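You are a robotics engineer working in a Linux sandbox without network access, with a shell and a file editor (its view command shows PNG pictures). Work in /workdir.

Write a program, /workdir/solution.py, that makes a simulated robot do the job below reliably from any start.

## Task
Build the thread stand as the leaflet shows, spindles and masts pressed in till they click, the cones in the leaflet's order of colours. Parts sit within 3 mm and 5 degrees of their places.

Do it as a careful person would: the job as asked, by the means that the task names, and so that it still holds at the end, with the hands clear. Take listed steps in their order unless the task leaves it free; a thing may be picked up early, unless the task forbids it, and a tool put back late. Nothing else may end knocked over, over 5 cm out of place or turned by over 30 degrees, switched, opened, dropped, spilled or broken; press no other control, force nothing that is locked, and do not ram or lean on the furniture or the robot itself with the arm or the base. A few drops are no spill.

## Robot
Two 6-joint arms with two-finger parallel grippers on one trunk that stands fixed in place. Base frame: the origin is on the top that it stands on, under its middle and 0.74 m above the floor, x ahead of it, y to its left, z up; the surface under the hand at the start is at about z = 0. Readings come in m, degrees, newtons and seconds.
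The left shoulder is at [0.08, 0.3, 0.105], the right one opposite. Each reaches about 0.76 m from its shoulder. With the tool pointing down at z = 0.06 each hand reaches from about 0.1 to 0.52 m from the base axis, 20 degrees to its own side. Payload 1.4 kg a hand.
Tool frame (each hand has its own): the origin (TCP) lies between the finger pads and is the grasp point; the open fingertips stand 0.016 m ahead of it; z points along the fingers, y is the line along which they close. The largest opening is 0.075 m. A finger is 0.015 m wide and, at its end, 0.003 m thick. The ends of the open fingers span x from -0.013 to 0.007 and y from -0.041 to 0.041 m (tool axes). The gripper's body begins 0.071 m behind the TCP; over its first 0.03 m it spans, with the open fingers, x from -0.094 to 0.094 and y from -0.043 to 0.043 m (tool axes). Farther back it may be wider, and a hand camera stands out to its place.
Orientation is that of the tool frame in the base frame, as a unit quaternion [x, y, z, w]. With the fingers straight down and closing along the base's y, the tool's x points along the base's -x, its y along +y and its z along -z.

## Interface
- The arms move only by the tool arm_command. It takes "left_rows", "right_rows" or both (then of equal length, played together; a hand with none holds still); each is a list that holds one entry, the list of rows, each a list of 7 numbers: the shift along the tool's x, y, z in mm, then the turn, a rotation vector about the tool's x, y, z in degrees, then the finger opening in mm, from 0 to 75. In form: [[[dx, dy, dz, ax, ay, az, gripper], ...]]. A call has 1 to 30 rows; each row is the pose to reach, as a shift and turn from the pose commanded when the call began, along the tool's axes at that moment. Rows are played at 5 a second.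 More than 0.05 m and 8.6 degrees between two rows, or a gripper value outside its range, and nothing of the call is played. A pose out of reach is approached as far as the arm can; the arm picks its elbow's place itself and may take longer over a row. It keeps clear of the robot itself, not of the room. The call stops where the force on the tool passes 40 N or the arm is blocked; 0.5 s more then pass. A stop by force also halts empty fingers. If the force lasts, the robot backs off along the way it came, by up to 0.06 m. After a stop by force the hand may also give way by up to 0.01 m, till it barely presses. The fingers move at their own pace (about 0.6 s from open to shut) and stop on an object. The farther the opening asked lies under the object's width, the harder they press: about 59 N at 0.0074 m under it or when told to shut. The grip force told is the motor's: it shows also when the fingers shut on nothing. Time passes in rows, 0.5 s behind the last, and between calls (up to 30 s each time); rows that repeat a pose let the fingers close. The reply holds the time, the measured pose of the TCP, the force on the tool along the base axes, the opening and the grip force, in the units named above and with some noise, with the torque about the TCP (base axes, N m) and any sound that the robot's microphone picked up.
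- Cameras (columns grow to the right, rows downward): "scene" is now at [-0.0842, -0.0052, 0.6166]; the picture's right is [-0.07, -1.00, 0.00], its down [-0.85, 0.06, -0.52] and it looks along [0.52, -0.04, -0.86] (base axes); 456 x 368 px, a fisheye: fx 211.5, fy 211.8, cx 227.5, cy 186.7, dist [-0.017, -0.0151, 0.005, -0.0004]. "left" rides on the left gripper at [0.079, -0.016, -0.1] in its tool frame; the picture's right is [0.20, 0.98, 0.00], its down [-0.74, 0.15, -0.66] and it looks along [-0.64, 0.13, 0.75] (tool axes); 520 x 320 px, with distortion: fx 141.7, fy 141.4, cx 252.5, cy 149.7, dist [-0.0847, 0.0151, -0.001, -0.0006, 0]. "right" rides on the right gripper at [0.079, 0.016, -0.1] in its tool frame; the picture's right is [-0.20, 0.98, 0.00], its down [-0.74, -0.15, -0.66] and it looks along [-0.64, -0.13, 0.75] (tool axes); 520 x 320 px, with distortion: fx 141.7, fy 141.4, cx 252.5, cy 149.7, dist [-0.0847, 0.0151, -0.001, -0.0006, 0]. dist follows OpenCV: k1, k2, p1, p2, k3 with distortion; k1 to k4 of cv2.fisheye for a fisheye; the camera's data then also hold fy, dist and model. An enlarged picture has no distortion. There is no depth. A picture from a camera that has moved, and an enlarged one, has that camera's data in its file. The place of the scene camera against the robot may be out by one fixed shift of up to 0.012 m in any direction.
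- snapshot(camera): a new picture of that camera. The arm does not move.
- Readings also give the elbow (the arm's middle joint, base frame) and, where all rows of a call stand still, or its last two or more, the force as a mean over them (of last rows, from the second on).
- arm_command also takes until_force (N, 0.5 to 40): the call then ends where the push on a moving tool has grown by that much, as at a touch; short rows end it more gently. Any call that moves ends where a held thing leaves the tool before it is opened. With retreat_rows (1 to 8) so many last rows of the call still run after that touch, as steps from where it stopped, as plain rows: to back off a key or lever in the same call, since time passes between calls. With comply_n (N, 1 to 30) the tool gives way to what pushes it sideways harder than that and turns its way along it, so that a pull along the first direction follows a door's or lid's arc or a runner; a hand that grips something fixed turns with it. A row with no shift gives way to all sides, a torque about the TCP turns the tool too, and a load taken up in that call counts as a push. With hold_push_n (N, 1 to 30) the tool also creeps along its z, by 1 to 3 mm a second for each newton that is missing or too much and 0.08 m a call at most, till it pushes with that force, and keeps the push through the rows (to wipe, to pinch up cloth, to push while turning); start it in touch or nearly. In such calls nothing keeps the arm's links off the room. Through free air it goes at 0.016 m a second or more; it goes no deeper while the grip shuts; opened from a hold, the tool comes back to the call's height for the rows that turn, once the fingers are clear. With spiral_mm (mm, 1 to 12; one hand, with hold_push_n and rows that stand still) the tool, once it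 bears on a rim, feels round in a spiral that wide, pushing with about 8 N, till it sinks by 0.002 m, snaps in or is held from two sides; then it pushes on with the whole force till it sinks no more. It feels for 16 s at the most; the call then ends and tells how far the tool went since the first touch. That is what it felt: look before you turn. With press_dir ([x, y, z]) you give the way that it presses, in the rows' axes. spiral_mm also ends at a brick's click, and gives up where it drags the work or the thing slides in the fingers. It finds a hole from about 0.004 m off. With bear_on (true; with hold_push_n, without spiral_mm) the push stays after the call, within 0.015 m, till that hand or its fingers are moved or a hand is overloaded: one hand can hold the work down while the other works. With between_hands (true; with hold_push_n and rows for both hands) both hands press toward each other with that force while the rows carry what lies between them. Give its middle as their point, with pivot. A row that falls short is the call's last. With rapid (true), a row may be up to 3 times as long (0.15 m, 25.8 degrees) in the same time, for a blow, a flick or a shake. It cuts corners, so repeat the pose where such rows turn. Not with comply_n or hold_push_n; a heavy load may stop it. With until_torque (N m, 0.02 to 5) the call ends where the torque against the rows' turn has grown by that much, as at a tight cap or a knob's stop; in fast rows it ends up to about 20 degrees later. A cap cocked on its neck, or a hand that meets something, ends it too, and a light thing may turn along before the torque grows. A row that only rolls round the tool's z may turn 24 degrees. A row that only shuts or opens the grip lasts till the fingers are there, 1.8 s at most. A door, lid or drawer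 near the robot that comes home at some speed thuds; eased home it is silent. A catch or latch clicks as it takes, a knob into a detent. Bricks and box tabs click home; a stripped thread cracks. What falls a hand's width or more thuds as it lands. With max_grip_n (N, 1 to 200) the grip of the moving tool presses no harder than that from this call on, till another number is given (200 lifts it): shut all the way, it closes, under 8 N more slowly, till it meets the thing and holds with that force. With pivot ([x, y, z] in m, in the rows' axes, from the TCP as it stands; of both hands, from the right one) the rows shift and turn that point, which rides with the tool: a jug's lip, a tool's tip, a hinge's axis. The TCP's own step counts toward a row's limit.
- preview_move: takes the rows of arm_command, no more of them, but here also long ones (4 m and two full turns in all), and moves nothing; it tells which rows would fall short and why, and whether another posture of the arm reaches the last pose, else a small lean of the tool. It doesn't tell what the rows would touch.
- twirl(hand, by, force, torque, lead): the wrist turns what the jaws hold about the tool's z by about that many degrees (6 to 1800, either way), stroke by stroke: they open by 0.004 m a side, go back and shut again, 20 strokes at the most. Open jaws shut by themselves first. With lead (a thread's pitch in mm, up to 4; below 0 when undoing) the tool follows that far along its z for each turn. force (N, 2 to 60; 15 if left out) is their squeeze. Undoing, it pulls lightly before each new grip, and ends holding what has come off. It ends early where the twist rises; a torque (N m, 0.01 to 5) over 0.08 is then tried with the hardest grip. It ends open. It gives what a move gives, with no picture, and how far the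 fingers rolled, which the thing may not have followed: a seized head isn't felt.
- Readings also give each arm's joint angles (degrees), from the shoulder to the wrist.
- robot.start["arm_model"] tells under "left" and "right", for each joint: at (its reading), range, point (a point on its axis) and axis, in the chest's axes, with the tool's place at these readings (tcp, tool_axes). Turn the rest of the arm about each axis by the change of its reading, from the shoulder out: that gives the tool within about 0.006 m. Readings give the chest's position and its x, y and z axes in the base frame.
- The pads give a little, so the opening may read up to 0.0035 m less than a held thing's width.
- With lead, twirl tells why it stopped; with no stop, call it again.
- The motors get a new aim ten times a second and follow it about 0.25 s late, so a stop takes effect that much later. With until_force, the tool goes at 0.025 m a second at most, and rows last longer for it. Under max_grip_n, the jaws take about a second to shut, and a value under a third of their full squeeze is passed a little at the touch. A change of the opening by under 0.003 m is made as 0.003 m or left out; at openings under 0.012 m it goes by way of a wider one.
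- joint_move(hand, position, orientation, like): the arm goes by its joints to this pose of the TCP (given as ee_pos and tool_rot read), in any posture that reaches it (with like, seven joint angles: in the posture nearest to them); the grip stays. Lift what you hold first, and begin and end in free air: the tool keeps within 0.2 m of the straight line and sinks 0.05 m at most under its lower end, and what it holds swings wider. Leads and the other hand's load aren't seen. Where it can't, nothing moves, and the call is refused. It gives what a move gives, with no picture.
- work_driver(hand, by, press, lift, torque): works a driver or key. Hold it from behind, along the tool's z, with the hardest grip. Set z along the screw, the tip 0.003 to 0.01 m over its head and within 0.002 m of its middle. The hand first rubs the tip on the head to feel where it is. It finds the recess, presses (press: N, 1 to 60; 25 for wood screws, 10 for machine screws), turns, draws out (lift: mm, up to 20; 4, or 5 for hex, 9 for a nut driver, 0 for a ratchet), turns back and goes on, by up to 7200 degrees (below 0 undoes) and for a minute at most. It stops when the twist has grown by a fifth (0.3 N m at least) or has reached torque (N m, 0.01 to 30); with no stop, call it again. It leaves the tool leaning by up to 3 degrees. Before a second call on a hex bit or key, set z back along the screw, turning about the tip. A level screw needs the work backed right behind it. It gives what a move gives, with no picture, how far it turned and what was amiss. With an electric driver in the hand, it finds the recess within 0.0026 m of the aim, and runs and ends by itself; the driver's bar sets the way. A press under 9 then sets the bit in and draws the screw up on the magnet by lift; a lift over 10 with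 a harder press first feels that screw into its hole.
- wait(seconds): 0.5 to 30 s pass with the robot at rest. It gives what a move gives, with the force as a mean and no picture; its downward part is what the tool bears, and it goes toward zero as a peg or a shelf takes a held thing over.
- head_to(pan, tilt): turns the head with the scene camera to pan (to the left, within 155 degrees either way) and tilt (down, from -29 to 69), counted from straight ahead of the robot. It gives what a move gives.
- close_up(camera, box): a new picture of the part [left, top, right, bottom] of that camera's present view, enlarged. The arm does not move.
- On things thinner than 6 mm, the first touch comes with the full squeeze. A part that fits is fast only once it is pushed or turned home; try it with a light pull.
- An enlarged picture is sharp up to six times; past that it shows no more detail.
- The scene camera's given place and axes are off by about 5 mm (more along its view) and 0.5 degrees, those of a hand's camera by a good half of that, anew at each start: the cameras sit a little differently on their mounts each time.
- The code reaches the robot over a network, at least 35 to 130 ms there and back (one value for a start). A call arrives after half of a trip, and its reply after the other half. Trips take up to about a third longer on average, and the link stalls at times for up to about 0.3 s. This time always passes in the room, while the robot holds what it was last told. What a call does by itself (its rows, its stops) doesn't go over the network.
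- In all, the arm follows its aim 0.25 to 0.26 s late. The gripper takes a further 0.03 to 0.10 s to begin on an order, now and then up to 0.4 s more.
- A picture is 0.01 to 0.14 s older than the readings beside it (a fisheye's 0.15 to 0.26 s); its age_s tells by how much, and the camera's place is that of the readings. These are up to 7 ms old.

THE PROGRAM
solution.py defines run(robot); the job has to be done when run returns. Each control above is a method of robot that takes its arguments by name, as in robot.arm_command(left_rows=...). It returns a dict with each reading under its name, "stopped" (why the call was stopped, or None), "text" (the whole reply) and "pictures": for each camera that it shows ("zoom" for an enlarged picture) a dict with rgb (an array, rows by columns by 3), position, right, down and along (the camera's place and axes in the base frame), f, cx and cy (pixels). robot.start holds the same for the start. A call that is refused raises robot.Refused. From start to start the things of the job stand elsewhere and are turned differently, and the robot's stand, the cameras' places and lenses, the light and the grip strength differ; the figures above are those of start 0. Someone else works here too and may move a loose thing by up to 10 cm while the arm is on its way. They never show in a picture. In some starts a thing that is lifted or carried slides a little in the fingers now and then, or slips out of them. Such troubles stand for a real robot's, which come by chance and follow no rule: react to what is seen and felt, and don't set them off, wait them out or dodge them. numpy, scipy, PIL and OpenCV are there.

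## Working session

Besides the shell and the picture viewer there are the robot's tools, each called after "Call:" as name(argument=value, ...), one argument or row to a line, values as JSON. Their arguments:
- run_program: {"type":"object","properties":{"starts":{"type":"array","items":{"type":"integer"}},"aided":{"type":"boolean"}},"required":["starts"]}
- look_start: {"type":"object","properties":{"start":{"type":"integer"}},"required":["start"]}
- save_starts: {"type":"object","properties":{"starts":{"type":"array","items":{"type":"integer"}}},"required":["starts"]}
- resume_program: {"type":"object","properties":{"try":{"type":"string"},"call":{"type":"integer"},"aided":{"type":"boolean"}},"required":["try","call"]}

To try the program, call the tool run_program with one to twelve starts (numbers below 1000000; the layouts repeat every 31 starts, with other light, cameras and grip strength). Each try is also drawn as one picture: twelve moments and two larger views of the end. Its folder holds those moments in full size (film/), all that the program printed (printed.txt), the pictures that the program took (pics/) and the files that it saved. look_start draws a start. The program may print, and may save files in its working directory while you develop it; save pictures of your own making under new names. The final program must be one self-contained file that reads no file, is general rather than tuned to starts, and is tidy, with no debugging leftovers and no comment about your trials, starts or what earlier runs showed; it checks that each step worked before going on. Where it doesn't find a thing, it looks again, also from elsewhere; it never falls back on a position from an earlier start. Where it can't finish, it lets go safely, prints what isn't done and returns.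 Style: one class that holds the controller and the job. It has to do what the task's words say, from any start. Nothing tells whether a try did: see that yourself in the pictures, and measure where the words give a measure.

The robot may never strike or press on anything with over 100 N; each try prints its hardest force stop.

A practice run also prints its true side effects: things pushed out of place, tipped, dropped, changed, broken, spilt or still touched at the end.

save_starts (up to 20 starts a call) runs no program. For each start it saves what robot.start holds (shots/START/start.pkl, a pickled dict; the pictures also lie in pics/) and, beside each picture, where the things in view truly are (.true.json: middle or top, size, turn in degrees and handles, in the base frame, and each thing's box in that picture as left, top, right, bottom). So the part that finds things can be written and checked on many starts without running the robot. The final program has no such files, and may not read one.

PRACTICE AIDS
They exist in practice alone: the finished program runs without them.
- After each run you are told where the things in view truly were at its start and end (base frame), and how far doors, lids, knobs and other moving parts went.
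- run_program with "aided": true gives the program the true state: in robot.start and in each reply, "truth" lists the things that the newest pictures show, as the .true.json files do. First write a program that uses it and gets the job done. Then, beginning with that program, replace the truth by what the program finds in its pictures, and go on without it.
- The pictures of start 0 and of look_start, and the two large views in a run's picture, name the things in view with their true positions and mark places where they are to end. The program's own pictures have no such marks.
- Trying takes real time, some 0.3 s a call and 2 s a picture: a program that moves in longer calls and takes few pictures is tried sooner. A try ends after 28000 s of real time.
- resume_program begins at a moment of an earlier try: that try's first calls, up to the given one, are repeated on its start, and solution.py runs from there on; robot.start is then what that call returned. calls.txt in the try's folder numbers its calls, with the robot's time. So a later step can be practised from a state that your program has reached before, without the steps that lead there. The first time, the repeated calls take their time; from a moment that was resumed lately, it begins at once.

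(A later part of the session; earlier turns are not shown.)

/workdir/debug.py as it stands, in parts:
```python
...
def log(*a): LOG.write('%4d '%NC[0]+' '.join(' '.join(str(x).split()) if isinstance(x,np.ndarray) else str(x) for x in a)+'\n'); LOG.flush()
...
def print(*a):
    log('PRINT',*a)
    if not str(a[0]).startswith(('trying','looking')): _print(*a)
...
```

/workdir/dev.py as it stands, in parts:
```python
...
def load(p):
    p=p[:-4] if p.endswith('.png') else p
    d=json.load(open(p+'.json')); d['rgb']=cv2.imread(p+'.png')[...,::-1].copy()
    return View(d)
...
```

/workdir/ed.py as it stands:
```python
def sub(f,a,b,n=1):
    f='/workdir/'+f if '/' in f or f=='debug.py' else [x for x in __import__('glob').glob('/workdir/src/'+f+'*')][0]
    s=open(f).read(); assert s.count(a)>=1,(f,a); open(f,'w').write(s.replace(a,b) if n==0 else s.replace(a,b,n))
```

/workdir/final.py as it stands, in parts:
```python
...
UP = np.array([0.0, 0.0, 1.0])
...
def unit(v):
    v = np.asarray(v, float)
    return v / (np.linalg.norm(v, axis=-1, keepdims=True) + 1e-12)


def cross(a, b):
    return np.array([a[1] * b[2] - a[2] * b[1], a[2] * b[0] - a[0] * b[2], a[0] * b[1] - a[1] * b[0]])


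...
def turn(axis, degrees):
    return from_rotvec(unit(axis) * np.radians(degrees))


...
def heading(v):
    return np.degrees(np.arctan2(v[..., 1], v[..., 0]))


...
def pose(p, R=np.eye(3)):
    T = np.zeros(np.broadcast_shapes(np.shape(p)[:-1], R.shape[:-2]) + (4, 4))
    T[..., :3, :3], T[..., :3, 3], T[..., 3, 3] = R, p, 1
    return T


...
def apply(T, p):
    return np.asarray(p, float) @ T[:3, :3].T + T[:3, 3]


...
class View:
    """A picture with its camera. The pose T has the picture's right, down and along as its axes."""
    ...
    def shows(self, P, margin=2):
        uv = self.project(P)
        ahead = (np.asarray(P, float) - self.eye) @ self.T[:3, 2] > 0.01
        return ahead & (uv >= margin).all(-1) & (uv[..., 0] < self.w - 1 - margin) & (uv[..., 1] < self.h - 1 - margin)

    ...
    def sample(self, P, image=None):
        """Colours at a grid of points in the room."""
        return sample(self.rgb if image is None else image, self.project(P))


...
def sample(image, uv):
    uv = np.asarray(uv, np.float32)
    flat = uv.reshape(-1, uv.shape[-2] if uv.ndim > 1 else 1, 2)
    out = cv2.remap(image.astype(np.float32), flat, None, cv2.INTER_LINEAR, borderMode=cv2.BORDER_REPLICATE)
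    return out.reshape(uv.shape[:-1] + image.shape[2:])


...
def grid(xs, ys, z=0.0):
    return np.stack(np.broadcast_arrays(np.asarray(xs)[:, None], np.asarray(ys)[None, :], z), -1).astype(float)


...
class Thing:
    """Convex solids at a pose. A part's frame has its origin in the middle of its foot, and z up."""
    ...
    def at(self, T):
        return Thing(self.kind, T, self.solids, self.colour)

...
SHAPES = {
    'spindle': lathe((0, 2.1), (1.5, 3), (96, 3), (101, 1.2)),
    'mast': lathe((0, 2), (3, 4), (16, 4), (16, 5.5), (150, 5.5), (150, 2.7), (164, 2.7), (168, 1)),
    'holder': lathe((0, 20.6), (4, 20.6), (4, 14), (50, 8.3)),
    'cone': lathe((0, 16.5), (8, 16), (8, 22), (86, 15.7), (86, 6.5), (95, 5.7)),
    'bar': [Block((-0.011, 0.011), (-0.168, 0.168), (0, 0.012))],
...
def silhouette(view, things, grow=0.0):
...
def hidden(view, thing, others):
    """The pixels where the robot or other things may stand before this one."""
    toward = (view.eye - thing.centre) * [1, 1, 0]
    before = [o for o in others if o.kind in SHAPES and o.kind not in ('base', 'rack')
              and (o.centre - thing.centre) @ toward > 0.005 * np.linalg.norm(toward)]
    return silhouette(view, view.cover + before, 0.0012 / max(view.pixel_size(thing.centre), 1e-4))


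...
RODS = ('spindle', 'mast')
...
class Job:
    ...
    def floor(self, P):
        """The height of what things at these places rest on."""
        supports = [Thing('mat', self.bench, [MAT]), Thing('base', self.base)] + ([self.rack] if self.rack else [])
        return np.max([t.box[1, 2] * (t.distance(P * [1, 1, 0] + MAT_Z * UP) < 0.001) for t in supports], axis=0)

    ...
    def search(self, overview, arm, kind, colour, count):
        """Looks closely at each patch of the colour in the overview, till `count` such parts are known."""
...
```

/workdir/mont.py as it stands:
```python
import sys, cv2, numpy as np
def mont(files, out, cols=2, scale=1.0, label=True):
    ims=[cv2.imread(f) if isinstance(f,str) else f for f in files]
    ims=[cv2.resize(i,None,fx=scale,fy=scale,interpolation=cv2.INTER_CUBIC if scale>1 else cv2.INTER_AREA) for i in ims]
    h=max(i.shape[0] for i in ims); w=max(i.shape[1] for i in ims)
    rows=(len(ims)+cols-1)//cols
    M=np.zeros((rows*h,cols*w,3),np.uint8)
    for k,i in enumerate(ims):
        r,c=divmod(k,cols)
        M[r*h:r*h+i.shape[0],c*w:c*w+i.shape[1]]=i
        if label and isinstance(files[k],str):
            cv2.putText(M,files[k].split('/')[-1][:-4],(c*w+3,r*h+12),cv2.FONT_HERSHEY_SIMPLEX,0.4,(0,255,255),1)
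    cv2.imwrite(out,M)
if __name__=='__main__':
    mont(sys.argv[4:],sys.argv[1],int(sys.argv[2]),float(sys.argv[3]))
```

```bash
cd /workdir && cat src/55_find.py | sed -n 95,245p
```

```text
    return motions([shift, shift, 0.0015], [4, 4, 0] if thing.kind == 'holder' else [1, 1, 0])


def seated(found, part):
    """Whether what was found is this part in its place."""
    return (found.match > LEAST_MATCH[part.kind] and np.linalg.norm(found.centre - part.centre) < 0.004
            and angle_between(found.T[:3, 2], part.T[:3, 2]) < 5)


def coverage(view, thing, others):
    """The share of the thing's visible outline area that has its colour, and that area in pixels."""
    body = silhouette(view, [Thing(thing.kind, thing.T, painted(thing))]) > hidden(view, thing, others)
    return (likeness(view, thing.colour)[body].mean() if body.any() else 0.0), body.sum()


def eyelet_share(view, bar):
    """How well the white eyelets, which are alike on both faces, show where this pose of the bar has them."""
    facing = unit(view.eye - bar.centre) @ bar.T[:3, 2]
    if abs(facing) < 0.15:
        return 0.4
    rings = np.vstack([Round.ring(bar.height * (facing > 0), 0.004, 12) + hole for hole in SPINDLE_HOLES])
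    return 1 - view.sample(apply(bar.T, rings)[None], likeness(view, 'navy')).mean()


def identify(part, view, point, others, floor):
    """The part at rest where it best explains the patch of its colour near `point`; None if it doesn't."""
    alike = [o for o in others if o.colour == part.colour or o.kind == 'base' and part.colour in ('white', 'navy')]
    own = (likeness(view, part.colour) > 0.5) & (silhouette(view, view.cover + alike, 2) == 0)
    own = cv2.morphologyEx(own.astype(np.uint8), cv2.MORPH_OPEN, disc(0.0015 / view.pixel_size(point)))
    ground = view.at_height(np.argwhere(own)[:, ::-1], point[2])
    for reach in (1.2, 1.2, 1.1, 1.1, 1.1, 1.1):
        near = ground[np.linalg.norm(ground - point, axis=1) < reach * part.radius]
        if len(near) < 20:
            return None
        point = near.mean(0)
    yaw = heading(np.linalg.eigh(np.cov(near[:, :2].T))[1][:, -1])
    best = (0, None)
    for R in resting_turns(part.kind, yaw):
        height = floor(point) - ((part.corners - part.middle) @ R.T)[:, 2].min() + (0.006 if part.kind == 'bar' else 0)
        centre = view.at_height(view.project(point), height)
        guess = part.at(pose(centre - R @ part.middle, R))
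        found = fit(guess, [view], resting_spread(guess, 0.009), others, 2)
        share, area = coverage(view, found, others)
        score = found.match * (share - 0.4) * area ** 0.5 * (1.15 if found.lean < 45 else 1)
        if part.kind == 'bar':
            score *= 0.3 + eyelet_share(view, found)
        if score > best[0] and share > 0.6 and found.match > 0.38 and found.seen > 0.15:
            best = (score, found)
    return best[1]


def steel_image(view, known):
    """For each pixel: how light it is, how warm its colour is, and whether nothing known covers it."""
    n = np.log((view.rgb + np.float32(3)) / (np.float32(view.white) + 3))
    return np.dstack([n.mean(-1), n[..., 0] - n[..., 2], 1 - silhouette(view, view.cover + known, 2)])


def steeliness(middle, sides, shown):
    """Lying steel is cooler in colour than the wood or the paint on both its sides. All three are samples of
    `steel_image`; what cannot be seen counts a little."""
    light, warmth, free = np.moveaxis(middle, -1, 0)
    cooler = np.maximum(np.minimum(*sides)[..., 1] - warmth - 0.01, 0)
    steel = cooler / (cooler + 0.04) * above(-abs(warmth + 0.08), -0.13, 0.04) * above(light, -0.95, 0.15)
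    return 0.08 + (steel - 0.08) * free * shown


def steel_streaks(view, place, rod, known):
    """The rod laid along each of the clearest streaks of steel, on the level of `place`."""
    image, span, half = steel_image(view, known), np.arange(-0.17, 0.17, 0.001), round(1000 * rod.corners[:, 0].max())
    streaks, chosen = [], []
    for yaw in range(0, 180, 3):
        P = apply(pose(place, turn(UP, yaw)), grid(span[::3], span))
        strips = cv2.blur(view.sample(P, image), (half | 1, 3))
        steel = steeliness(strips, [np.roll(strips, k, axis=1) for k in (half + 3, -half - 3)], view.shows(P))
        score = ndimage.uniform_filter1d(steel, round(rod.height / 0.003), axis=0, mode='constant')
        for at in np.argwhere((score == ndimage.maximum_filter(score, (40, 25))) & (score > 0.22)):
            streaks.append((score[tuple(at)], P[tuple(at)], yaw))
    for _, centre, yaw in sorted(streaks, key=lambda streak: -streak[0]):
        if len(chosen) < 3 and all(np.linalg.norm(centre - other.centre) > 0.3 * rod.height for other in chosen):
            chosen.append(rod.at(pose(centre, turn(UP, yaw) @ turn([0, 1, 0], 90)) @ pose(-rod.middle)))
    return chosen


def upright_streaks(view, place, rod, known, floor):
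    """The rod stood where two upright edges, as far apart as it is wide, show best round `place`."""
    radius, span = rod.corners[:, 0].max(), np.arange(-0.11, 0.11, 0.0008)
    feet = apply(pose(place * [1, 1, 0], turn(UP, heading(place - view.eye))), grid(span[::4], span))
    feet[..., 2] = floor(feet)
    side = unit(np.cross(UP, feet - view.eye))[..., None, :]
    P = feet[..., None, :] + np.outer(np.r_[np.linspace(0.1, 0.87, 14) * rod.height, -0.012, rod.height + 0.01], UP)
    image = np.log(cv2.GaussianBlur(view.rgb.astype(np.float32), (0, 0), 1.0) + 20)
    steps = [view.sample(P + s * (radius + 0.0008), image) - view.sample(P + s * (radius - 0.0008), image) for s in (side, -side)]
    edges = np.linalg.norm(steps, axis=-1)
    free = view.shows(P) * (1 - view.sample(P, silhouette(view, view.cover + known, 2)))
    both = 0.15 + (np.prod(edges / (edges + 0.08), axis=0) - 0.15) * free
    score = both[..., :-2].mean(-1) - 0.2 * both[..., -2:].mean(-1)
    peaks = np.argwhere((score == ndimage.maximum_filter(score, (15, 15))) & (score > 0.25))
    return [rod.at(pose(feet[i, j])) for i, j in sorted(peaks, key=lambda at: -score[tuple(at)])[:3]]


def rested(rod, views, supports, known):
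    """The lying rod where it shows as steel in all the views and both its halves rest on something. The guess may
    be far out along the last view's line of sight."""
    radius, random = rod.corners[:, 0].max(), np.random.default_rng(0)
    images = [cv2.GaussianBlur(steel_image(v, known), (0, 0), 0.4 * radius / v.pixel_size(rod.centre)) for v in views]
    supports = [t for t in supports if t.distance(rod.centre) < rod.radius + 0.1]
    along = np.r_[np.linspace(-1, 1, 24) * (rod.height / 2 - 0.002), np.outer([-1, 1], rod.height / 2 + np.r_[0.003, 0.007]).ravel()]
    pool = apply(rod.T, np.outer([0, rod.height], UP))[None]
    sight = unit(pool[0] - views[-1].eye)
    for size in 0.72 ** np.r_[0, 0:12]:
        steps = 0.035 * sight * random.normal(size=(1200, 2, 1)) + 0.004 * random.normal(size=(1200, 2, 3)) * random.random((1200, 1, 1))
        pool = np.vstack([pool, pool[random.integers(len(pool), size=1200)] + size * steps])
        centres, axes = pool.mean(1, keepdims=True), unit(np.diff(pool, axis=1))
        P, steel = centres + along[:, None] * axes, []
        for view, image in zip(views, images):
            side = (radius + 0.003) * unit(np.cross(axes, view.eye - centres))
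            steel.append(steeliness(view.sample(P, image), [view.sample(P + s, image) for s in (side, -side)], view.shows(P)))
        steel, P = np.array(steel), P[:, :24]
        below, inside = (np.min([t.distance(Q) for t in supports], axis=0) for Q in (P - radius * UP, P))
        unrest = abs(below.reshape(-1, 2, 12).min(2)).sum(1) + np.maximum(radius - inside.min(1), 0)
        order = np.argsort(unrest / (0.03 + 0.2 * size) - steel[..., :24].mean((0, 2)) + 0.15 * steel[..., 24:].mean((0, 2)))
        pool = (centres + rod.height * np.array([[-0.5], [0.5]]) * axes)[order[:30]]
    now = rod.at(pose(pool[0, 0], swing(rod.T[:3, 2], pool[0, 1] - pool[0, 0]) @ rod.T[:3, :3]))
    now.match = (steel[:, order[0], :24].mean(1) - 0.4 * steel[:, order[0], 24:].mean(1)).min()
    return now


def taper(view, rod, others):
    """How clearly the rod's outline and gleam draw together at its top, as they do at a point."""
    ahead, side = rod.T[:3, 2], unit(cross(rod.T[:3, 2], view.eye - rod.centre))
    P = rod.centre + grid(rod.height / 2 + np.arange(-0.013, 0.006, 0.0002), np.arange(-0.007, 0.007, 0.0002))[..., :2] @ [ahead, side]
    dt, ds = np.gradient(cv2.GaussianBlur(np.log(view.sample(P) + 20), (0, 0), 1.5), axis=(0, 1))
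    tt, ts, ss = (ndimage.gaussian_filter((a * b).sum(-1), 1.5) for a, b in ((dt, dt), (dt, ds), (ds, ds)))
    slant = np.degrees(np.arctan2(2 * ts, ss - tt)) / 2
    windings = view.sample(P, silhouette(view, [t for t in others if t.kind == 'cone'], 2))
    strength = np.hypot(2 * ts, ss - tt) * view.shows(P) * (1 - windings)
    one, other = (ndimage.uniform_filter(strength / (strength + 0.003) * np.exp(-((slant - a) / 8) ** 2), (20, 9)) for a in (19, -19))
    return np.sqrt(abs(one[10:-10, 30:-10] * other[10:-10, 10:-30]).max())


def colour_order(view, leaflet):
    """The cones' colours from left to right in the leaflet's fourth step and in its finished stand, or None."""
    shifts = np.array([[0, y, z] for y, z in product(np.arange(-0.008, 0.0081, 0.001), repeat=2)])
    patch = np.array([[0, y, z] for y, z in product((-0.002, 0, 0.002), (-0.004, -0.002, 0, 0.002, 0.004))])
    P = apply(leaflet, LEAFLET_CONES[:, None, :, None] + shifts[:, None, None] + patch)
    votes = np.stack([view.sample(P, likeness(view, colour)).mean(-1) for colour in THREADS], -1)
    votes[..., THREADS.index('white')] *= 0.5
    orders = np.array(list(permutations(range(5))))
    scores = votes[:, :, np.arange(5), orders].sum(-1).max(1).sum(0)
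    second, best = np.argsort(scores)[-2:]
    return [THREADS[k] for k in orders[best]] if scores[best] > max(4.0, scores[second] + 0.4) else None
```

```bash
cd /workdir && python3 -c "
import cv2,numpy as np
a=[cv2.imread('runs/019_start66/dbg/'+n) for n in ('0192_029_spindle.jpg','0209_030_spindle.jpg','0224_032_spindle.jpg')]
w=max(x.shape[1] for x in a)
cv2.imwrite('view/a.png',np.vstack([np.pad(x,((0,0),(0,w-x.shape[1]),(0,0))) for x in a]))
print([x.shape for x in a])"; cat src/50_fit.py
```

```text
[(456, 976, 3), (456, 976, 3), (456, 976, 3)]


# ---------------------------------------------------------------- fitting solids to pictures

THREADS = ('red', 'yellow', 'blue', 'white', 'green')


def above(x, limit, width):
    return np.clip(0.5 + (x - limit) / (2 * width), 0, 1)


def likeness(view, colour):
    """For each pixel, how well it agrees with a colour (0 to 1)."""
    if colour not in view.maps:
        n = np.log((cv2.GaussianBlur(view.rgb.astype(np.float32), (0, 0), 1.0) + 3) / (np.float32(view.white) + 3))
        a, b, light = n[..., 0] - n[..., 1], n[..., 2] - n[..., 1], n.max(-1)
        tests = {'red': [(a + b, 0.25, 0.1), (a, 0.3, 0.08)],
                 'yellow': [(-a - b, 0.22, 0.08), (a, 0.04, 0.05), (-b, 0.38, 0.08)],
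                 'green': [(-a, -0.02, 0.05), (-b, 0.2, 0.08)],
                 'blue': [(a + b, 0.27, 0.06), (b, 0.3, 0.08)],
                 'navy': [(-a - b, -0.33, 0.05), (b - a, 0.22, 0.08)],
                 'white': [(a - b, -0.2, 0.05), (b - a, -0.15, 0.05), (-abs(a + b), -0.15, 0.05), (light, -1.0, 0.1)],
                 'black': [(a - b, -0.22, 0.06), (b - a, -0.17, 0.06), (-abs(a + b), -0.2, 0.06), (-light, 0.85, 0.2)],
                 'wood': [(a, 0.195, 0.025), (-b, 0.2, 0.04), (b, -0.55, 0.05)]}
        view.maps[colour] = np.min([above(*test) for test in tests[colour]], axis=0).astype(np.float32)
    return view.maps[colour]


def before_lens(corners, near=0.02):
    """Points that span what lies before the camera of a convex solid, given in the camera's frame."""
    ahead, behind = corners[corners[:, 2] > near, None], corners[corners[:, 2] <= near]
    cuts = ahead + (behind - ahead) * (ahead[..., 2:] - near) / (ahead - behind)[..., 2:]
    return np.vstack([ahead[:, 0], cuts.reshape(-1, 3)])


def silhouette(view, things, grow=0.0):
    mask = np.zeros((view.h, view.w), np.uint8)
    for thing in things:
        for solid in thing.solids:
            p = before_lens(apply(inverse(view.T) @ thing.T, solid.corners))
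            if len(p):
                uv = p[:, :2] / p[:, 2:] * view.f + view.c
                cv2.fillConvexPoly(mask, cv2.convexHull(np.round(uv * 4).astype(np.int32)), 1, shift=2)
    return cv2.dilate(mask, disc(grow)) if grow else mask


def hidden(view, thing, others):
    """The pixels where the robot or other things may stand before this one."""
    toward = (view.eye - thing.centre) * [1, 1, 0]
    before = [o for o in others if o.kind in SHAPES and o.kind not in ('base', 'rack')
              and (o.centre - thing.centre) @ toward > 0.005 * np.linalg.norm(toward)]
    return silhouette(view, view.cover + before, 0.0012 / max(view.pixel_size(thing.centre), 1e-4))


def painted(thing):
    """The solids that have the thing's colour: a cone's card tube has not."""
    return thing.solids[1:2] if thing.kind == 'cone' else thing.solids


def contour(view, thing, count):
    """Points on the thing's outline in the picture: places in the room, pixels, outward normals."""
    starts, ends, normals = [], [], []
    for solid in painted(thing):
        P = apply(thing.T, solid.corners)
        uv = view.project(P)
        ring = cv2.convexHull(uv.astype(np.float32), returnPoints=False).ravel()
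        side = uv[np.roll(ring, -1)] - uv[ring]
        starts.append(P[ring])
        ends.append(P[np.roll(ring, -1)])
        normals.append(np.c_[side[:, 1], -side[:, 0]])
    starts, ends, normals = np.vstack(starts), np.vstack(ends), np.vstack(normals)
    lengths = np.linalg.norm(normals, axis=1) + 1e-9
    share = np.r_[0, np.cumsum(lengths)]
    at = np.interp((np.arange(count) + 0.5) / count * share[-1], share, np.arange(len(share)))
    k = np.minimum(at.astype(int), len(lengths) - 1)
    P, normals = starts[k] + (at - k)[:, None] * (ends[k] - starts[k]), normals[k] / lengths[k, None]
    uv = view.project(P)
    outer = sample(silhouette(view, [thing]), (uv + 2.2 * normals)[None])[0] < 0.3
    return P[outer], uv[outer], normals[outer]


def evidence(view, thing, uv, normals, step, half, mask):
    """For each outline point and each step along its normal, how much it looks like the thing's edge."""
    offsets = np.arange(-half - 5, half + 6) * step
    along = np.array([-2, -1, 0, 1, 2])[:, None, None, None] * np.c_[-normals[:, 1], normals[:, 0]][:, None]
    width = max(1.0, 0.0007 / view.pixel_size(thing.centre))
    at = uv[:, None] + offsets[:, None] * normals[:, None] + along * width
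    image = cv2.GaussianBlur(view.rgb.astype(np.float32), (0, 0), max(0.6, 0.6 * step))
    rgb = sample(image, at).mean(0)
    change = np.linalg.norm(np.gradient(rgb, axis=1), axis=-1) / min(step, 1.0)
    level = ndimage.uniform_filter1d(rgb.mean(-1), 7, axis=1) + 25
    table = change / (ndimage.maximum_filter1d(change, 7, axis=1) + 0.035 * level)
    if thing.colour != 'steel':
        own = ndimage.uniform_filter1d(sample(likeness(view, thing.colour), at).mean(0), 5, axis=1)
        inside, outside = np.roll(own, 3, axis=1), np.roll(own, -3, axis=1)
        table = 0.55 * table * inside * (1 - 0.6 * outside) + 0.55 * (inside - outside)
    blind = (sample(mask, at[2]) > 0.2) | (at[2] < 1).any(-1) | (at[2] > [view.w - 2, view.h - 2]).any(-1)
    blind = ndimage.maximum_filter1d(blind, 3, axis=1)
    return table[:, 5:-5], ~blind[:, 5:-5]


def motions(shift, turns, axes=np.eye(3), about=None, centre=None):
    """Rows of small motions: shifts (m) along and turns (degrees) round the axes, for `fit`."""
    rows = np.zeros((6, 6))
    rows[:3, :3], rows[3:, 3:] = (axes * shift).T, (axes * np.radians(turns)).T
    if about is not None:
        rows[3:, :3] = np.cross(rows[3:, 3:], centre - about)
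    return rows[abs(rows).sum(1) > 0]


def fit(thing, views, spread, others=(), levels=3):
    """The thing where its outline lies best in the views. `spread` holds the motions of its middle that are
    likely, one deviation each. The result's `match` tells how well it fits, `seen` how much of it shows, and
    `drift` how far off it appears in the view that has `doubts`."""
    random = np.random.default_rng(0)
    masks = [hidden(view, thing, others) for view in views]
    middle = thing.T @ pose(thing.middle)
    spreads = [np.vstack([spread, np.c_[view.doubts, np.zeros((3, 3))]]) for view in views]
    x, half = np.zeros(len(spread) + 3), 36

    def moved(motion):
        return thing.at(nudged(middle, motion) @ pose(-thing.middle))

    for width in (1.0, 0.3, 0.1)[:levels]:
        tables, slopes, shown, weights = [], [], [], []
        for view, mask, likely in zip(views, masks, spreads):
            now = moved(x @ likely)
            P, uv, normals = contour(view, now, 150)
            moves = likely[:, None, :3] + np.cross(likely[:, None, 3:], P - now.centre)
            slope = ((view.project(P + 0.05 * moves) - uv) * normals).sum(-1) / 0.05
            step = max(0.5, 3 * width * np.linalg.norm(slope, axis=0).max(initial=0) / half)
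            table, visible = evidence(view, now, uv, normals, step, half, mask)
            for other in others:
                if other.kind in ('base', 'rack') and thing.colour == 'steel':
                    visible[other.distance(P) < 0] = False
            if visible[:, half].sum() < 6:
                continue
            sector = (np.arctan2(normals[:, 1], normals[:, 0]) / np.pi * 5 + 5).astype(int)
            weight = np.bincount(sector)[sector] ** -0.4
            tables.append(np.where(visible, table, 0.25 if thing.colour == 'steel' else 0.3))
            slopes.append(slope / step)
            shown.append(visible)
            weights.append(weight / weight.sum())
        if not tables:
            return moved(x[:-3] @ spread)
        table, slope, weight = np.vstack(tables), np.hstack(slopes), np.concatenate(weights)
        table[:, [0, -1]] = 0
        rows = np.arange(len(table)) * table.shape[1]
        pool = np.zeros((1, len(x)))
        for size in 1.3 * width * 0.62 ** np.arange(10):
            steps = random.normal(size=(900, len(x))) * size * (random.random((900, len(x))) < 0.6) * slope.any(1)
            pool = np.vstack([pool, pool[random.integers(len(pool), size=900)] + steps])
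            at = np.clip(pool @ slope + half, 0, 2 * half - 1e-3)
            cell, flat = at.astype(int), table.ravel()
            values = flat[rows + cell] * (cell + 1 - at) + flat[rows + cell + 1] * (at - cell)
            order = np.argsort(((x + pool) ** 2).sum(1) / 2 - 60 * values @ weight)
            pool = pool[order[:24]]
        visible = np.vstack(shown)[np.arange(len(table)), np.round(at[order[0]]).astype(int)] * weight
        x = x + pool[0]
    now = moved(x[:-3] @ spread)
    now.drift = x[-3:] @ sum(view.doubts for view in views)
    now.match, now.seen = values[order[0]] @ visible / (visible.sum() + 0.05), visible.sum() / len(views)
    return now
```

View /workdir/view/a.png

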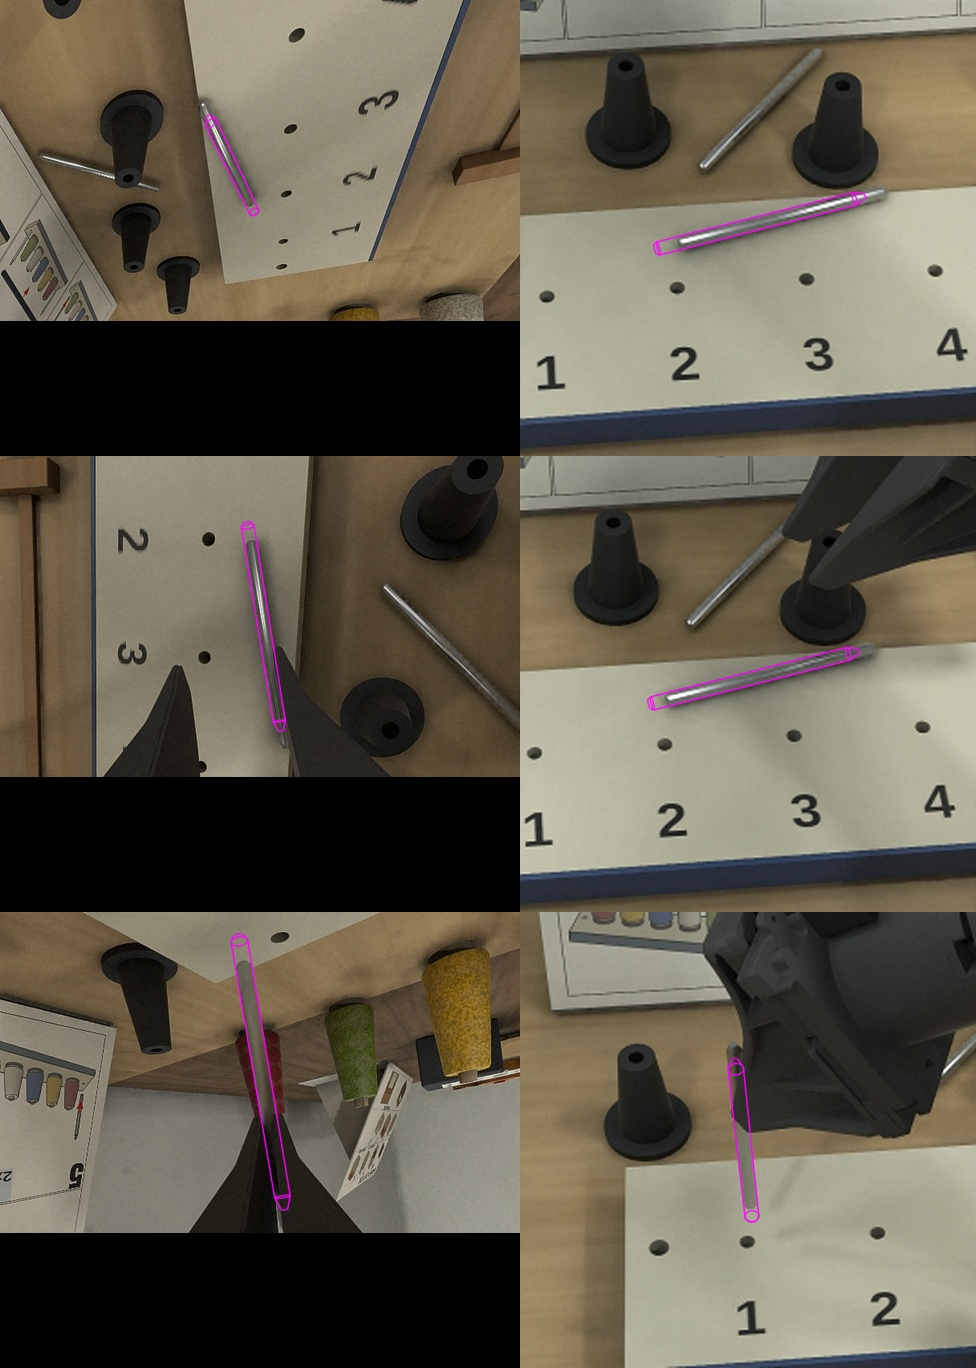

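```bash
cd /workdir && cat t39.py | head -50; cat src/40_shapes.py | sed -n 1,141p; cat src/20_view.py
```

```text
from t36 import *
import re,time
np.set_printoptions(precision=1)
S=[('32',293),('32',289),('31',367),('31',300),('34',357),('35',309),('37',259),('39',345),('39',390),('44',165),('46',314),('47',153),('40',167),('40',338),('40',378),('39',995),('39',1014),('39',1051)]
ims=[]
for run,call in S:
    F=fitfile('017_start'+run,call)
    if not F: continue
    (th,f),spread,others,views=F[0]; last=F[-1][0][1] if th.kind=='spindle' else F[-2][0][1]
    L=[l for l in open(f'runs/017_start{run}/log.txt') if l.startswith('%4d'%call) and ' fit ' in l][0]
    m=re.search(r'TE \[(.*)\]',L); true=f.centre-np.array(m.group(1).split(),float)/1000 if m else f.centre*np.nan
    bench=[o for o in others if o.kind=='base'][0].T
    sup=others+[Thing('ground', np.eye(4), [Block((-0.3, 1), (-1, 1), (-0.2, 0))]),Thing('ground', bench, [MAT]), Thing('rest', bench, BAR_REST)]
    known=[o for o in others if o.kind not in('base','rack')]+[Thing('rim',bench,BASE_RIM)]
    t=time.time(); r=rested(th,views,sup,known); t=time.time()-t
    fl=r.turned([1,0,0],180)
    if th.kind=='spindle': pass
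    d=[sum(taper(v,x,others) for v in views) for x in (r,fl)]
    if len(views)>1: views[0].doubts=np.eye(3)*0.002
    g=fit(r if d[0]>d[1] else fl,views,motions([0.001, 0.001, 0.0003], [0.3, 0.3, 1]),others); print('   fit',(g.centre-true)*1000,'drift',g.drift*1000,'%.2f'%g.match,end=' ')
    print(run,call,th.kind,'%.1fs'%t,'old',(last.centre-true)*1000,'new',(r.centre-true)*1000,'z %.1f lean %.1f m %.2f'%(r.centre[2]*1000,r.lean,r.match),'dir %.2f %.2f'%tuple(d))
    ims.append(np.hstack([cv2.resize(straight(v,r,r.height/400,0.011*r.height/0.101),(500,88)) for v in views]))
save('m',np.vstack(ims[:3]+ims[7:10]+ims[12:]))


# ---------------------------------------------------------------- solids

def corner_distance(a, b):
    """The signed distance from a solid, given those from two of its faces that meet squarely."""
    return np.sqrt(np.maximum(a, 0) ** 2 + np.maximum(b, 0) ** 2) + np.minimum(np.maximum(a, b), 0)


class Round:
    """A cone's frustum round the z axis."""

    def __init__(self, z0, r0, z1, r1):
        self.z0, self.r0, self.z1, self.r1 = z0, r0, z1, r1
        self.corners = np.vstack([self.ring(z0, r0, 40), self.ring(z1, r1, 40)])

    @staticmethod
    def ring(z, r, n):
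        a = np.arange(n) * 2 * np.pi / n
        return np.c_[r * np.cos(a), r * np.sin(a), np.full(n, z)]

    def distance(self, p):
        x, y, z = p[..., 0], p[..., 1], p[..., 2]
        side = np.sqrt(x * x + y * y) - np.interp(z, (self.z0, self.z1), (self.r0, self.r1))
        return corner_distance(side, np.maximum(self.z0 - z, z - self.z1))

    def surface(self, step):
        t = np.linspace(0, 1, int((self.z1 - self.z0) / step) + 2)
        return np.vstack([self.ring(z, r, int(6.3 * r / step) + 3)
                          for z, r in zip(self.z0 + t * (self.z1 - self.z0), self.r0 + t * (self.r1 - self.r0))])


class Block:
    """A box, given by its spans along x, y and z. With `end` its section changes along z to those spans."""

    def __init__(self, x, y, z, end=None):
        self.low, self.high = np.array([x, y, z], float).T
        self.corners = np.array([[a, b, c] for c, (xs, ys) in zip(z, ((x, y), end or (x, y))) for a in xs for b in ys])

    def distance(self, p):
        x, y, z = (np.maximum(self.low[k] - p[..., k], p[..., k] - self.high[k]) for k in range(3))
        return corner_distance(corner_distance(x, y), z)

    def surface(self, step):
        points = self.corners.reshape(2, 2, 2, 3)
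        for axis in range(3):
            a, b = np.take(points, [0], axis), np.take(points, [1], axis)
            count = int(np.linalg.norm(b - a, axis=-1).max() / step) + 2
            points = np.concatenate([a + t * (b - a) for t in np.linspace(0, 1, count)], axis)
        outer = np.ones(points.shape[:3], bool)
        outer[1:-1, 1:-1, 1:-1] = False
        return points[outer]


def lathe(*profile):
    """Frusta through a profile of (height, radius) in mm."""
    return [Round(*np.array([*a, *b]) / 1000) for a, b in zip(profile, profile[1:]) if b[0] > a[0]]


class Thing:
    """Convex solids at a pose. A part's frame has its origin in the middle of its foot, and z up."""

    def __init__(self, kind, T, solids=None, colour=None):
        self.kind, self.T = kind, T
        self.match, self.seen, self.drift, self.view = 0.0, 0.0, np.zeros(3), None
        self.solids = SHAPES[kind] if solids is None else solids
        self.colour = colour or COLOUR_OF.get(kind)
        self.corners = np.vstack([s.corners for s in self.solids])
        self.middle = (self.corners.min(0) + self.corners.max(0)) / 2
        self.centre = apply(T, self.middle)
        self.radius = np.linalg.norm(self.corners - self.middle, axis=1).max()
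        self.height = self.corners[:, 2].max()
        self.outline = apply(T, self.corners)
        self.box = np.array([self.outline.min(0), self.outline.max(0)])

    def at(self, T):
        return Thing(self.kind, T, self.solids, self.colour)

    @property
    def lean(self):
        return angle_between(self.T[:3, 2], UP)

    def distance(self, P):
        p = (P - self.T[:3, 3]) @ self.T[:3, :3]
        return np.min([s.distance(p) for s in self.solids], axis=0)

    def surface(self, step):
        return np.vstack([s.surface(step) for s in self.solids])

    def points(self, step=0.02):
        """Points all over it, in the room."""
        return apply(self.T, self.surface(step))

    def turned(self, axis, degrees):
        """The thing turned about its middle, round an axis of its own."""
        return self.at(self.T @ pose(self.middle, turn(axis, degrees)) @ pose(-self.middle))


SHAPES = {
    'spindle': lathe((0, 2.1), (1.5, 3), (96, 3), (101, 1.2)),
    'mast': lathe((0, 2), (3, 4), (16, 4), (16, 5.5), (150, 5.5), (150, 2.7), (164, 2.7), (168, 1)),
    'holder': lathe((0, 20.6), (4, 20.6), (4, 14), (50, 8.3)),
    'cone': lathe((0, 16.5), (8, 16), (8, 22), (86, 15.7), (86, 6.5), (95, 5.7)),
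    'bar': [Block((-0.011, 0.011), (-0.168, 0.168), (0, 0.012))],
    'base': [Block((-0.066, BASE_BACK), (-BASE_HALF, BASE_HALF), (MAT_Z - BASE_Z, 0))],
    'rack': [Block((-0.149, 0.149), (-0.03, 0.03), (0, 0.03))],
}
COLOUR_OF = {'spindle': 'steel', 'mast': 'steel', 'holder': 'black', 'bar': 'navy', 'rack': 'wood'}


def hand_solids(hand, width):
    """The gripper in its tool frame: two fingers of three pieces each, then the body and the camera."""
    solids = []
    for s in (1, -1):
        def section(back, thickness):
            return (-back, 0.005), tuple(sorted([s * width / 2, s * (width / 2 + thickness)]))
        solids += [Block(*section(0.049, 0.010), (-0.02, 0.016), section(0.010, 0.003)),
                   Block(*section(0.090, 0.028), (-0.05, -0.02), section(0.049, 0.010)),
                   Block(*section(0.090, 0.028), (-0.071, -0.05))]
    lens = -0.017 * SIDE[hand]
    return solids + [Block((-0.094, 0.008), (-0.048, 0.048), (-0.092, -0.071)),
                     Block((-0.076, -0.012), (-0.032, 0.032), (-0.19, -0.092)),
                     Block((-0.015, 0.075), (-0.007 + min(lens, 0), 0.007 + max(lens, 0)), (-0.125, -0.102)),
                     Block((0.069, 0.103), (lens - 0.015, lens + 0.015), (-0.122, -0.088))]


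def link(a, b, radius):
    """A rod from point a to point b."""
    length = np.linalg.norm(b - a)
    return Thing('robot', pose(a, swing(UP, b - a)), [Round(-radius / 2, radius, length + radius / 2, radius)])


def arm_links(hand, q):
    points = arm_chain(hand, q)[1]
    foot = Thing('robot', pose(points[0] * [1, 1, 0]), [Block((-0.045, 0.045), (-0.11, 0.11), (0, 0.018)),
                                                        Round(0, 0.065, 0.13, 0.065)])
    elbow = points[2] + 0.03 * unit(points[2] - points[1])
    return [foot, link(points[1], elbow, 0.068), link(points[2], points[3], 0.06), link(points[3], points[4], 0.045)]


HEAD_POST = [Thing('robot', np.eye(4), [Round(0, 0.058, 0.05, 0.05)]), link(np.zeros(3), np.array([-0.09, 0, 0.4]), 0.028)]


# ---------------------------------------------------------------- pictures

class View:
    """A picture with its camera. The pose T has the picture's right, down and along as its axes."""

    def __init__(self, data, T=None, white=None):
        self.data, self.white = data, white
        self.cover, self.maps, self.doubts = [], {}, np.zeros((3, 3))
        self.rgb = np.ascontiguousarray(data['rgb'][..., :3])
        self.h, self.w = self.rgb.shape[:2]
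        self.T = camera_pose(data) if T is None else T
        self.f = np.array([data['f'], data.get('fy', data['f'])], float)
        self.c = np.array([data['cx'], data['cy']], float)
        self.dist = None if data.get('dist') is None else np.asarray(data['dist'], float)
        self.fisheye = data.get('model') == 'fisheye'

    @property
    def eye(self):
        return self.T[:3, 3]

    def moved(self, T):
        return View(self.data, T, self.white)

    def project(self, P):
        q = (np.asarray(P, float) - self.eye) @ self.T[:3, :3]
        z = np.maximum(q[..., 2:], 1e-4)
        n = q[..., :2] / z
        if self.dist is not None:
            r2 = (n * n).sum(-1, keepdims=True)
            k = self.dist
            if self.fisheye:
                r = np.sqrt(r2) + 1e-12
                t = np.arctan(r)
                n = n / r * t * (1 + k[0] * t ** 2 + k[1] * t ** 4 + k[2] * t ** 6 + k[3] * t ** 8)
            else:
                x, y = n[..., :1], n[..., 1:]
                skew = np.concatenate([2 * k[2] * x * y + k[3] * (r2 + 2 * x * x),
                                       k[2] * (r2 + 2 * y * y) + 2 * k[3] * x * y], -1)
                n = n * (1 + k[0] * r2 + k[1] * r2 ** 2 + k[4] * r2 ** 3) + skew
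        return n * self.f + self.c

    def rays(self, uv):
        uv = np.asarray(uv, float)
        n = (uv - self.c) / self.f
        if self.dist is not None:
            flat, K = n.reshape(-1, 1, 2), np.eye(3)
            if self.fisheye:
                n = cv2.fisheye.undistortPoints(flat, K, self.dist)
            else:
                n = cv2.undistortPointsIter(flat, K, self.dist, None, None, (cv2.TERM_CRITERIA_COUNT, 30, 0))
            n = n.reshape(uv.shape)
        d = np.concatenate([n, np.ones_like(n[..., :1])], -1) @ self.T[:3, :3].T
        return d / np.linalg.norm(d, axis=-1, keepdims=True)

    def on_plane(self, uv, point, normal=UP):
        d = self.rays(uv)
        return self.eye + d * (((np.asarray(point) - self.eye) @ normal) / (d @ normal))[..., None]

    def at_height(self, uv, z):
        return self.on_plane(uv, [0, 0, z])

    def shows(self, P, margin=2):
        uv = self.project(P)
        ahead = (np.asarray(P, float) - self.eye) @ self.T[:3, 2] > 0.01
        return ahead & (uv >= margin).all(-1) & (uv[..., 0] < self.w - 1 - margin) & (uv[..., 1] < self.h - 1 - margin)

    def pixel_size(self, P):
        """Metres that one pixel spans at this point."""
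        return float((np.asarray(P) - self.eye) @ self.T[:3, 2] / self.f[0])

    def sample(self, P, image=None):
        """Colours at a grid of points in the room."""
        return sample(self.rgb if image is None else image, self.project(P))


def camera_pose(data):
    u, _, vt = np.linalg.svd(np.array([data['right'], data['down'], data['along']], float).T)
    return pose(data['position'], u @ vt)


def sample(image, uv):
    uv = np.asarray(uv, np.float32)
    flat = uv.reshape(-1, uv.shape[-2] if uv.ndim > 1 else 1, 2)
    out = cv2.remap(image.astype(np.float32), flat, None, cv2.INTER_LINEAR, borderMode=cv2.BORDER_REPLICATE)
    return out.reshape(uv.shape[:-1] + image.shape[2:])
```

```bash
cd /workdir && cat t36.py | head -40; cat dev.py | head -30; cat ed.py
```

```text
from dev import *
def straight(v,th,px=0.00015,w=0.009,ext=0.012):
    ax=th.T[:3,2]; side=unit(cross(ax,v.eye-th.centre))
    P=th.centre+np.arange(-th.height/2-ext,th.height/2+ext,px)[None,:,None]*ax+np.arange(-w,w,px)[:,None,None]*side
    return cv2.remap(v.rgb,v.project(P).astype(np.float32),None,cv2.INTER_CUBIC)
if __name__=='__main__':
  ims=[]
  for a in sys.argv[1:]:
    run,call=a.split(':'); F=fitfile(run,int(call))[-1]
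    for v in F[3]: ims.append(straight(v,F[0][1]))
  W=max(i.shape[1] for i in ims)
  save('m',np.vstack([np.pad(i,((0,2),(0,W-i.shape[1]),(0,0))) for i in ims]))
import glob,json,pickle,sys,os
for f in sorted(glob.glob('/workdir/src/[1-6]*.py')): exec(compile(open(f).read(),f,'exec'))
from mont import mont
np.set_printoptions(precision=4,suppress=True,linewidth=200)
def load(p):
    p=p[:-4] if p.endswith('.png') else p
    d=json.load(open(p+'.json')); d['rgb']=cv2.imread(p+'.png')[...,::-1].copy()
    return View(d)
def save(name,im,scale=1):
    im=np.clip(im,0,255).astype(np.uint8)
    if im.ndim==3: im=im[...,::-1]
    if scale!=1: im=cv2.resize(im,None,fx=scale,fy=scale,interpolation=cv2.INTER_CUBIC)
    cv2.imwrite('/workdir/view/'+name+'.png',im)
def last(k=1): return sorted(glob.glob('/workdir/runs/*'))[-k]
def survey_log(s,run='008'):
    d=pickle.load(open(f'/workdir/runs/{run}_start{s}/log.pkl','rb'))
    t=[t for t in d['truth'] if t['name']=='stand base'][0]
    base=pose([*t['centre'][:2],0.03],turn(UP,t['yaw']+90))@pose([0.0095,0,0])
    g=sight_base(View(d['base']),base,0.04)
    return d,base,g.view.T
def draw(view,thing,im,k=1,col=(255,0,255)):
    for s in thing.solids:
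        uv=(view.project(apply(thing.T,s.corners))+0.5)*k-0.5
        cv2.polylines(im,[np.round(cv2.convexHull(uv.astype(np.float32))*16).astype(np.int32)],True,col,1,cv2.LINE_AA,4)
def crop(view,things,k=4,pad=10,size=None,lines=True):
    im=cv2.resize(view.rgb,None,fx=k,fy=k,interpolation=cv2.INTER_CUBIC)
    if lines:
        for t in things: draw(view,t,im,k)
    uv=view.project(things[0].outline); lo=np.maximum((uv.min(0)-pad)*k,0).astype(int); hi=((uv.max(0)+pad)*k).astype(int)
    return im[lo[1]:hi[1],lo[0]:hi[0],::-1].copy()
def sub(f,a,b,n=1):
    f='/workdir/'+f if '/' in f or f=='debug.py' else [x for x in __import__('glob').glob('/workdir/src/'+f+'*')][0]
    s=open(f).read(); assert s.count(a)>=1,(f,a); open(f,'w').write(s.replace(a,b) if n==0 else s.replace(a,b,n))
```

```bash
cd /workdir && sed -n 30,60p dev.py && python3 - <<'E'
from ed import sub
sub('55','''def upright_streaks(view, place, rod, known, floor):
    """The rod stood where two upright edges, as far apart as it is wide, show best round `place`."""
    radius, span = rod.corners[:, 0].max(), np.arange(-0.11, 0.11, 0.0008)
    feet = apply(pose(place * [1, 1, 0], turn(UP, heading(place - view.eye))), grid(span[::4], span))
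    feet[..., 2] = floor(feet)
    side = unit(np.cross(UP, feet - view.eye))[..., None, :]
    P = feet[..., None, :] + np.outer(np.r_[np.linspace(0.1, 0.87, 14) * rod.height, -0.012, rod.height + 0.01], UP)
    image = np.log(cv2.GaussianBlur(view.rgb.astype(np.float32), (0, 0), 1.0) + 20)
    steps = [view.sample(P + s * (radius + 0.0008), image) - view.sample(P + s * (radius - 0.0008), image) for s in (side, -side)]
    edges = np.linalg.norm(steps, axis=-1)
    free = view.shows(P) * (1 - view.sample(P, silhouette(view, view.cover + known, 2)))
    both = 0.15 + (np.prod(edges / (edges + 0.08), axis=0) - 0.15) * free
    score''','''def edge_pairs(view, P, rod, mask):
    """How well both edges of a rod like this one show beside these points; what is masked counts a little."""
    radius, side = rod.corners[:, 0].max(), unit(np.cross(rod.T[:3, 2], P - view.eye))
    image = np.log(cv2.GaussianBlur(view.rgb.astype(np.float32), (0, 0), 1.0) + 20)
    inner, outer = ([view.sample(P + s * (radius + d), image) for s in (side, -side)] for d in (-0.0008, 0.0008))
    edges = np.linalg.norm(np.subtract(inner, outer), axis=-1)
    return 0.15 + (np.prod(edges / (edges + 0.08), axis=0) - 0.15) * view.shows(P) * (1 - view.sample(P, mask))


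def slid(rod, views, others):
    """The rod moved along its axis to where its edges show over its length, and not beyond."""
    body = max(rod.solids, key=lambda solid: solid.z1 - solid.z0)
    along = np.arange(body.z0 - 0.035, body.z1 + 0.0355, 0.001)
    P = apply(rod.T, np.outer(along, UP))[None]
    shown = sum(edge_pairs(view, P, rod, hidden(view, rod, others))[0] - 0.15 for view in views)
    scores = np.convolve(shown, np.ones(len(along) - 70), 'valid') - 0.03 * abs(np.arange(-35, 36))
    return rod.at(rod.T @ pose(0.001 * (np.argmax(scores) - 35) * UP))


def upright_streaks(view, place, rod, known, floor):
    """The rod stood where two upright edges, as far apart as it is wide, show best round `place`."""
    span = np.arange(-0.11, 0.11, 0.0008)
    feet = apply(pose(place * [1, 1, 0], turn(UP, heading(place - view.eye))), grid(span[::4], span))
    feet[..., 2] = floor(feet)
    P = feet[..., None, :] + np.outer(np.r_[np.linspace(0.1, 0.87, 14) * rod.height, -0.012, rod.height + 0.01], UP)
    both = edge_pairs(view, P, rod, silhouette(view, view.cover + known, 2))
    score''')
E
cat > t47.py <<'E'
from t36 import *
import re,time
np.set_printoptions(precision=1)
def cases(run):
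    for d in sorted(glob.glob(f'runs/{run}_start*')):
        L=[l for l in open(d+'/log.txt') if re.search(r' fit (spindle|mast)',l)]
        F=[f for f in sorted(glob.glob(d+'/dbg/*.pkl')) if re.search('spindle|mast',f)]
        for l,f in zip(L,F):
            m=re.search(r'TE \[(.*)\]',l)
            if m and 'nv 2' in l: yield f,np.array(m.group(1).split(),float),l
def loadfit(f):
    (th,fi),spread,others,views=pickle.load(open(f,'rb'))
    mk=lambda t:Thing(t[0],t[2],colour=t[1]) if t[0] in SHAPES else None
    V=[]
    for data,jpg,T,white,cover in views:
        data=dict(data,rgb=cv2.imdecode(jpg,1)); v=View(data,T,white); v.cover=[]
        for cT,cs in cover:
            sol=[type('S',(),{'corners':c})() for c in cs]; v.cover.append(Thing('robot',cT,sol))
        V.append(v)
    return mk(th),mk(fi),spread,[x for x in map(mk,others) if x],V
if __name__=='__main__':
    rng=np.random.default_rng(0); R=[]
    for run in sys.argv[1:]:
        C=list(cases(run))
        for f,te,l in [C[i] for i in sorted(rng.permutation(len(C))[:400])]:
            th,fi,spread,others,V=loadfit(f)
            cls='lying' if fi.lean>45 and others else 'held' if not others else 'rack'
            ax=fi.T[:3,2]; s=slid(fi,V,others); R.append((cls,fi.kind,te@ax,(s.centre-fi.centre)@ax*1000+te@ax,f))
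    pickle.dump(R,open('t47.pkl','wb'))
    for cls in('held','lying','rack'):
        for k in RODS:
            a=np.array([r[2:4] for r in R if r[:2]==(cls,k)])
            if len(a): print(cls,k,len(a),'old',np.percentile(a[:,0],[0,2,10,50,90,98,100]),'new',np.percentile(a[:,1],[0,2,10,50,90,98,100]))
E
python3 t47.py 019 018
```

```text
    return im[lo[1]:hi[1],lo[0]:hi[0],::-1].copy()
def picname(run,call):
    """file of the picture that call number `call` of the run took"""
    names=[l.split()[-1] for l in open(f'/workdir/runs/{run}/calls.txt') if l[:1].isdigit()]
    k=sum(n in('close_up','snapshot') for n in names[:call])
    return sorted(glob.glob(f'/workdir/runs/{run}/pics/*.png'),key=lambda f:int(f.split('/')[-1].split('_')[0]))[3:][k-1]
def pics(run,calls,cols=2,scale=1.0): mont([picname(run,c) for c in calls],'/workdir/view/m.png',cols,scale)
def unpack(p):
    d,jpg,T,white,cover=p; d=dict(d); d['rgb']=cv2.imdecode(jpg,1); v=View(d,T,white)
    class S:
        def __init__(s,c): s.corners=c
    v.cover=[Thing('robot',T,[S(c) for c in cs]) for T,cs in cover]; return v
def fitfile(run,call):
    f=sorted(glob.glob(f'/workdir/runs/{run}/dbg/{call:04d}_*.pkl'))
    out=[]
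    for p in f:
        th,spread,others,views=pickle.load(open(p,'rb')); mk=lambda L:[Thing(k,T,colour=c) for k,c,T in L if k in SHAPES]
        out.append((mk(th),spread,mk(others),[unpack(v) for v in views]))
    return out
def regcases(run,which='False'):
    L=open(f'/workdir/runs/{run}/log.txt').read().split('\n'); base=None
    for l in L:
        w=l.replace('[',' ').replace(']',' ').split()
        if len(w)>1 and w[1]=='base': base=pose(np.array(w[2:5],float)/1000,turn(UP,float(w[5])))
        if len(w)>2 and w[1]=='track' and w[2]!='FAILED': base=nudged(base,np.array([float(w[2]),float(w[3]),0,0,0,float(w[4])])/1000)
        if len(w)>2 and w[1]=='reg' and w[2]==which:
            n=int(w[0]); F=fitfile(run,n+2)
            if F and len(F[0][3])==2:
                v=F[0][3][0]; p=load(picname(run,n))
                if np.allclose(p.data['position'],v.data['position'],atol=3e-4): yield n,View(p.data,v.T,v.white),base,F[0][0][0]
held spindle 252 old [-20.6  -9.1  -0.8   0.2   1.4   3.5  11.5] new [-31.4 -27.1 -24.3 -12.3  -1.5   2.8   7.6]
held mast 128 old [-10.   -9.5  -8.1   2.3  34.7  37.7  38.5] new [-38.1 -35.1 -26.   -6.1   4.8  15.3  43. ]
lying spindle 18 old [-26.1 -23.9 -14.   -0.3   7.2   8.7   9.2] new [-5.1 -4.8 -3.1  0.9  5.5  6.2  6.3]
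lying mast 6 old [-0.2 -0.2 -0.1  4.2 12.4 16.9 18.1] new [-11.4 -11.3 -10.9  -5.1   7.9  13.6  15.1]
rack spindle 53 old [-0.7 -0.7 -0.6 -0.4 -0.2  0.9 31.4] new [ 2.5  3.5  4.6  6.7  9.6 10.6 16.4]
rack mast 1 old [-0.3 -0.3 -0.3 -0.3 -0.3 -0.3 -0.3] new [8.7 8.7 8.7 8.7 8.7 8.7 8.7]
```

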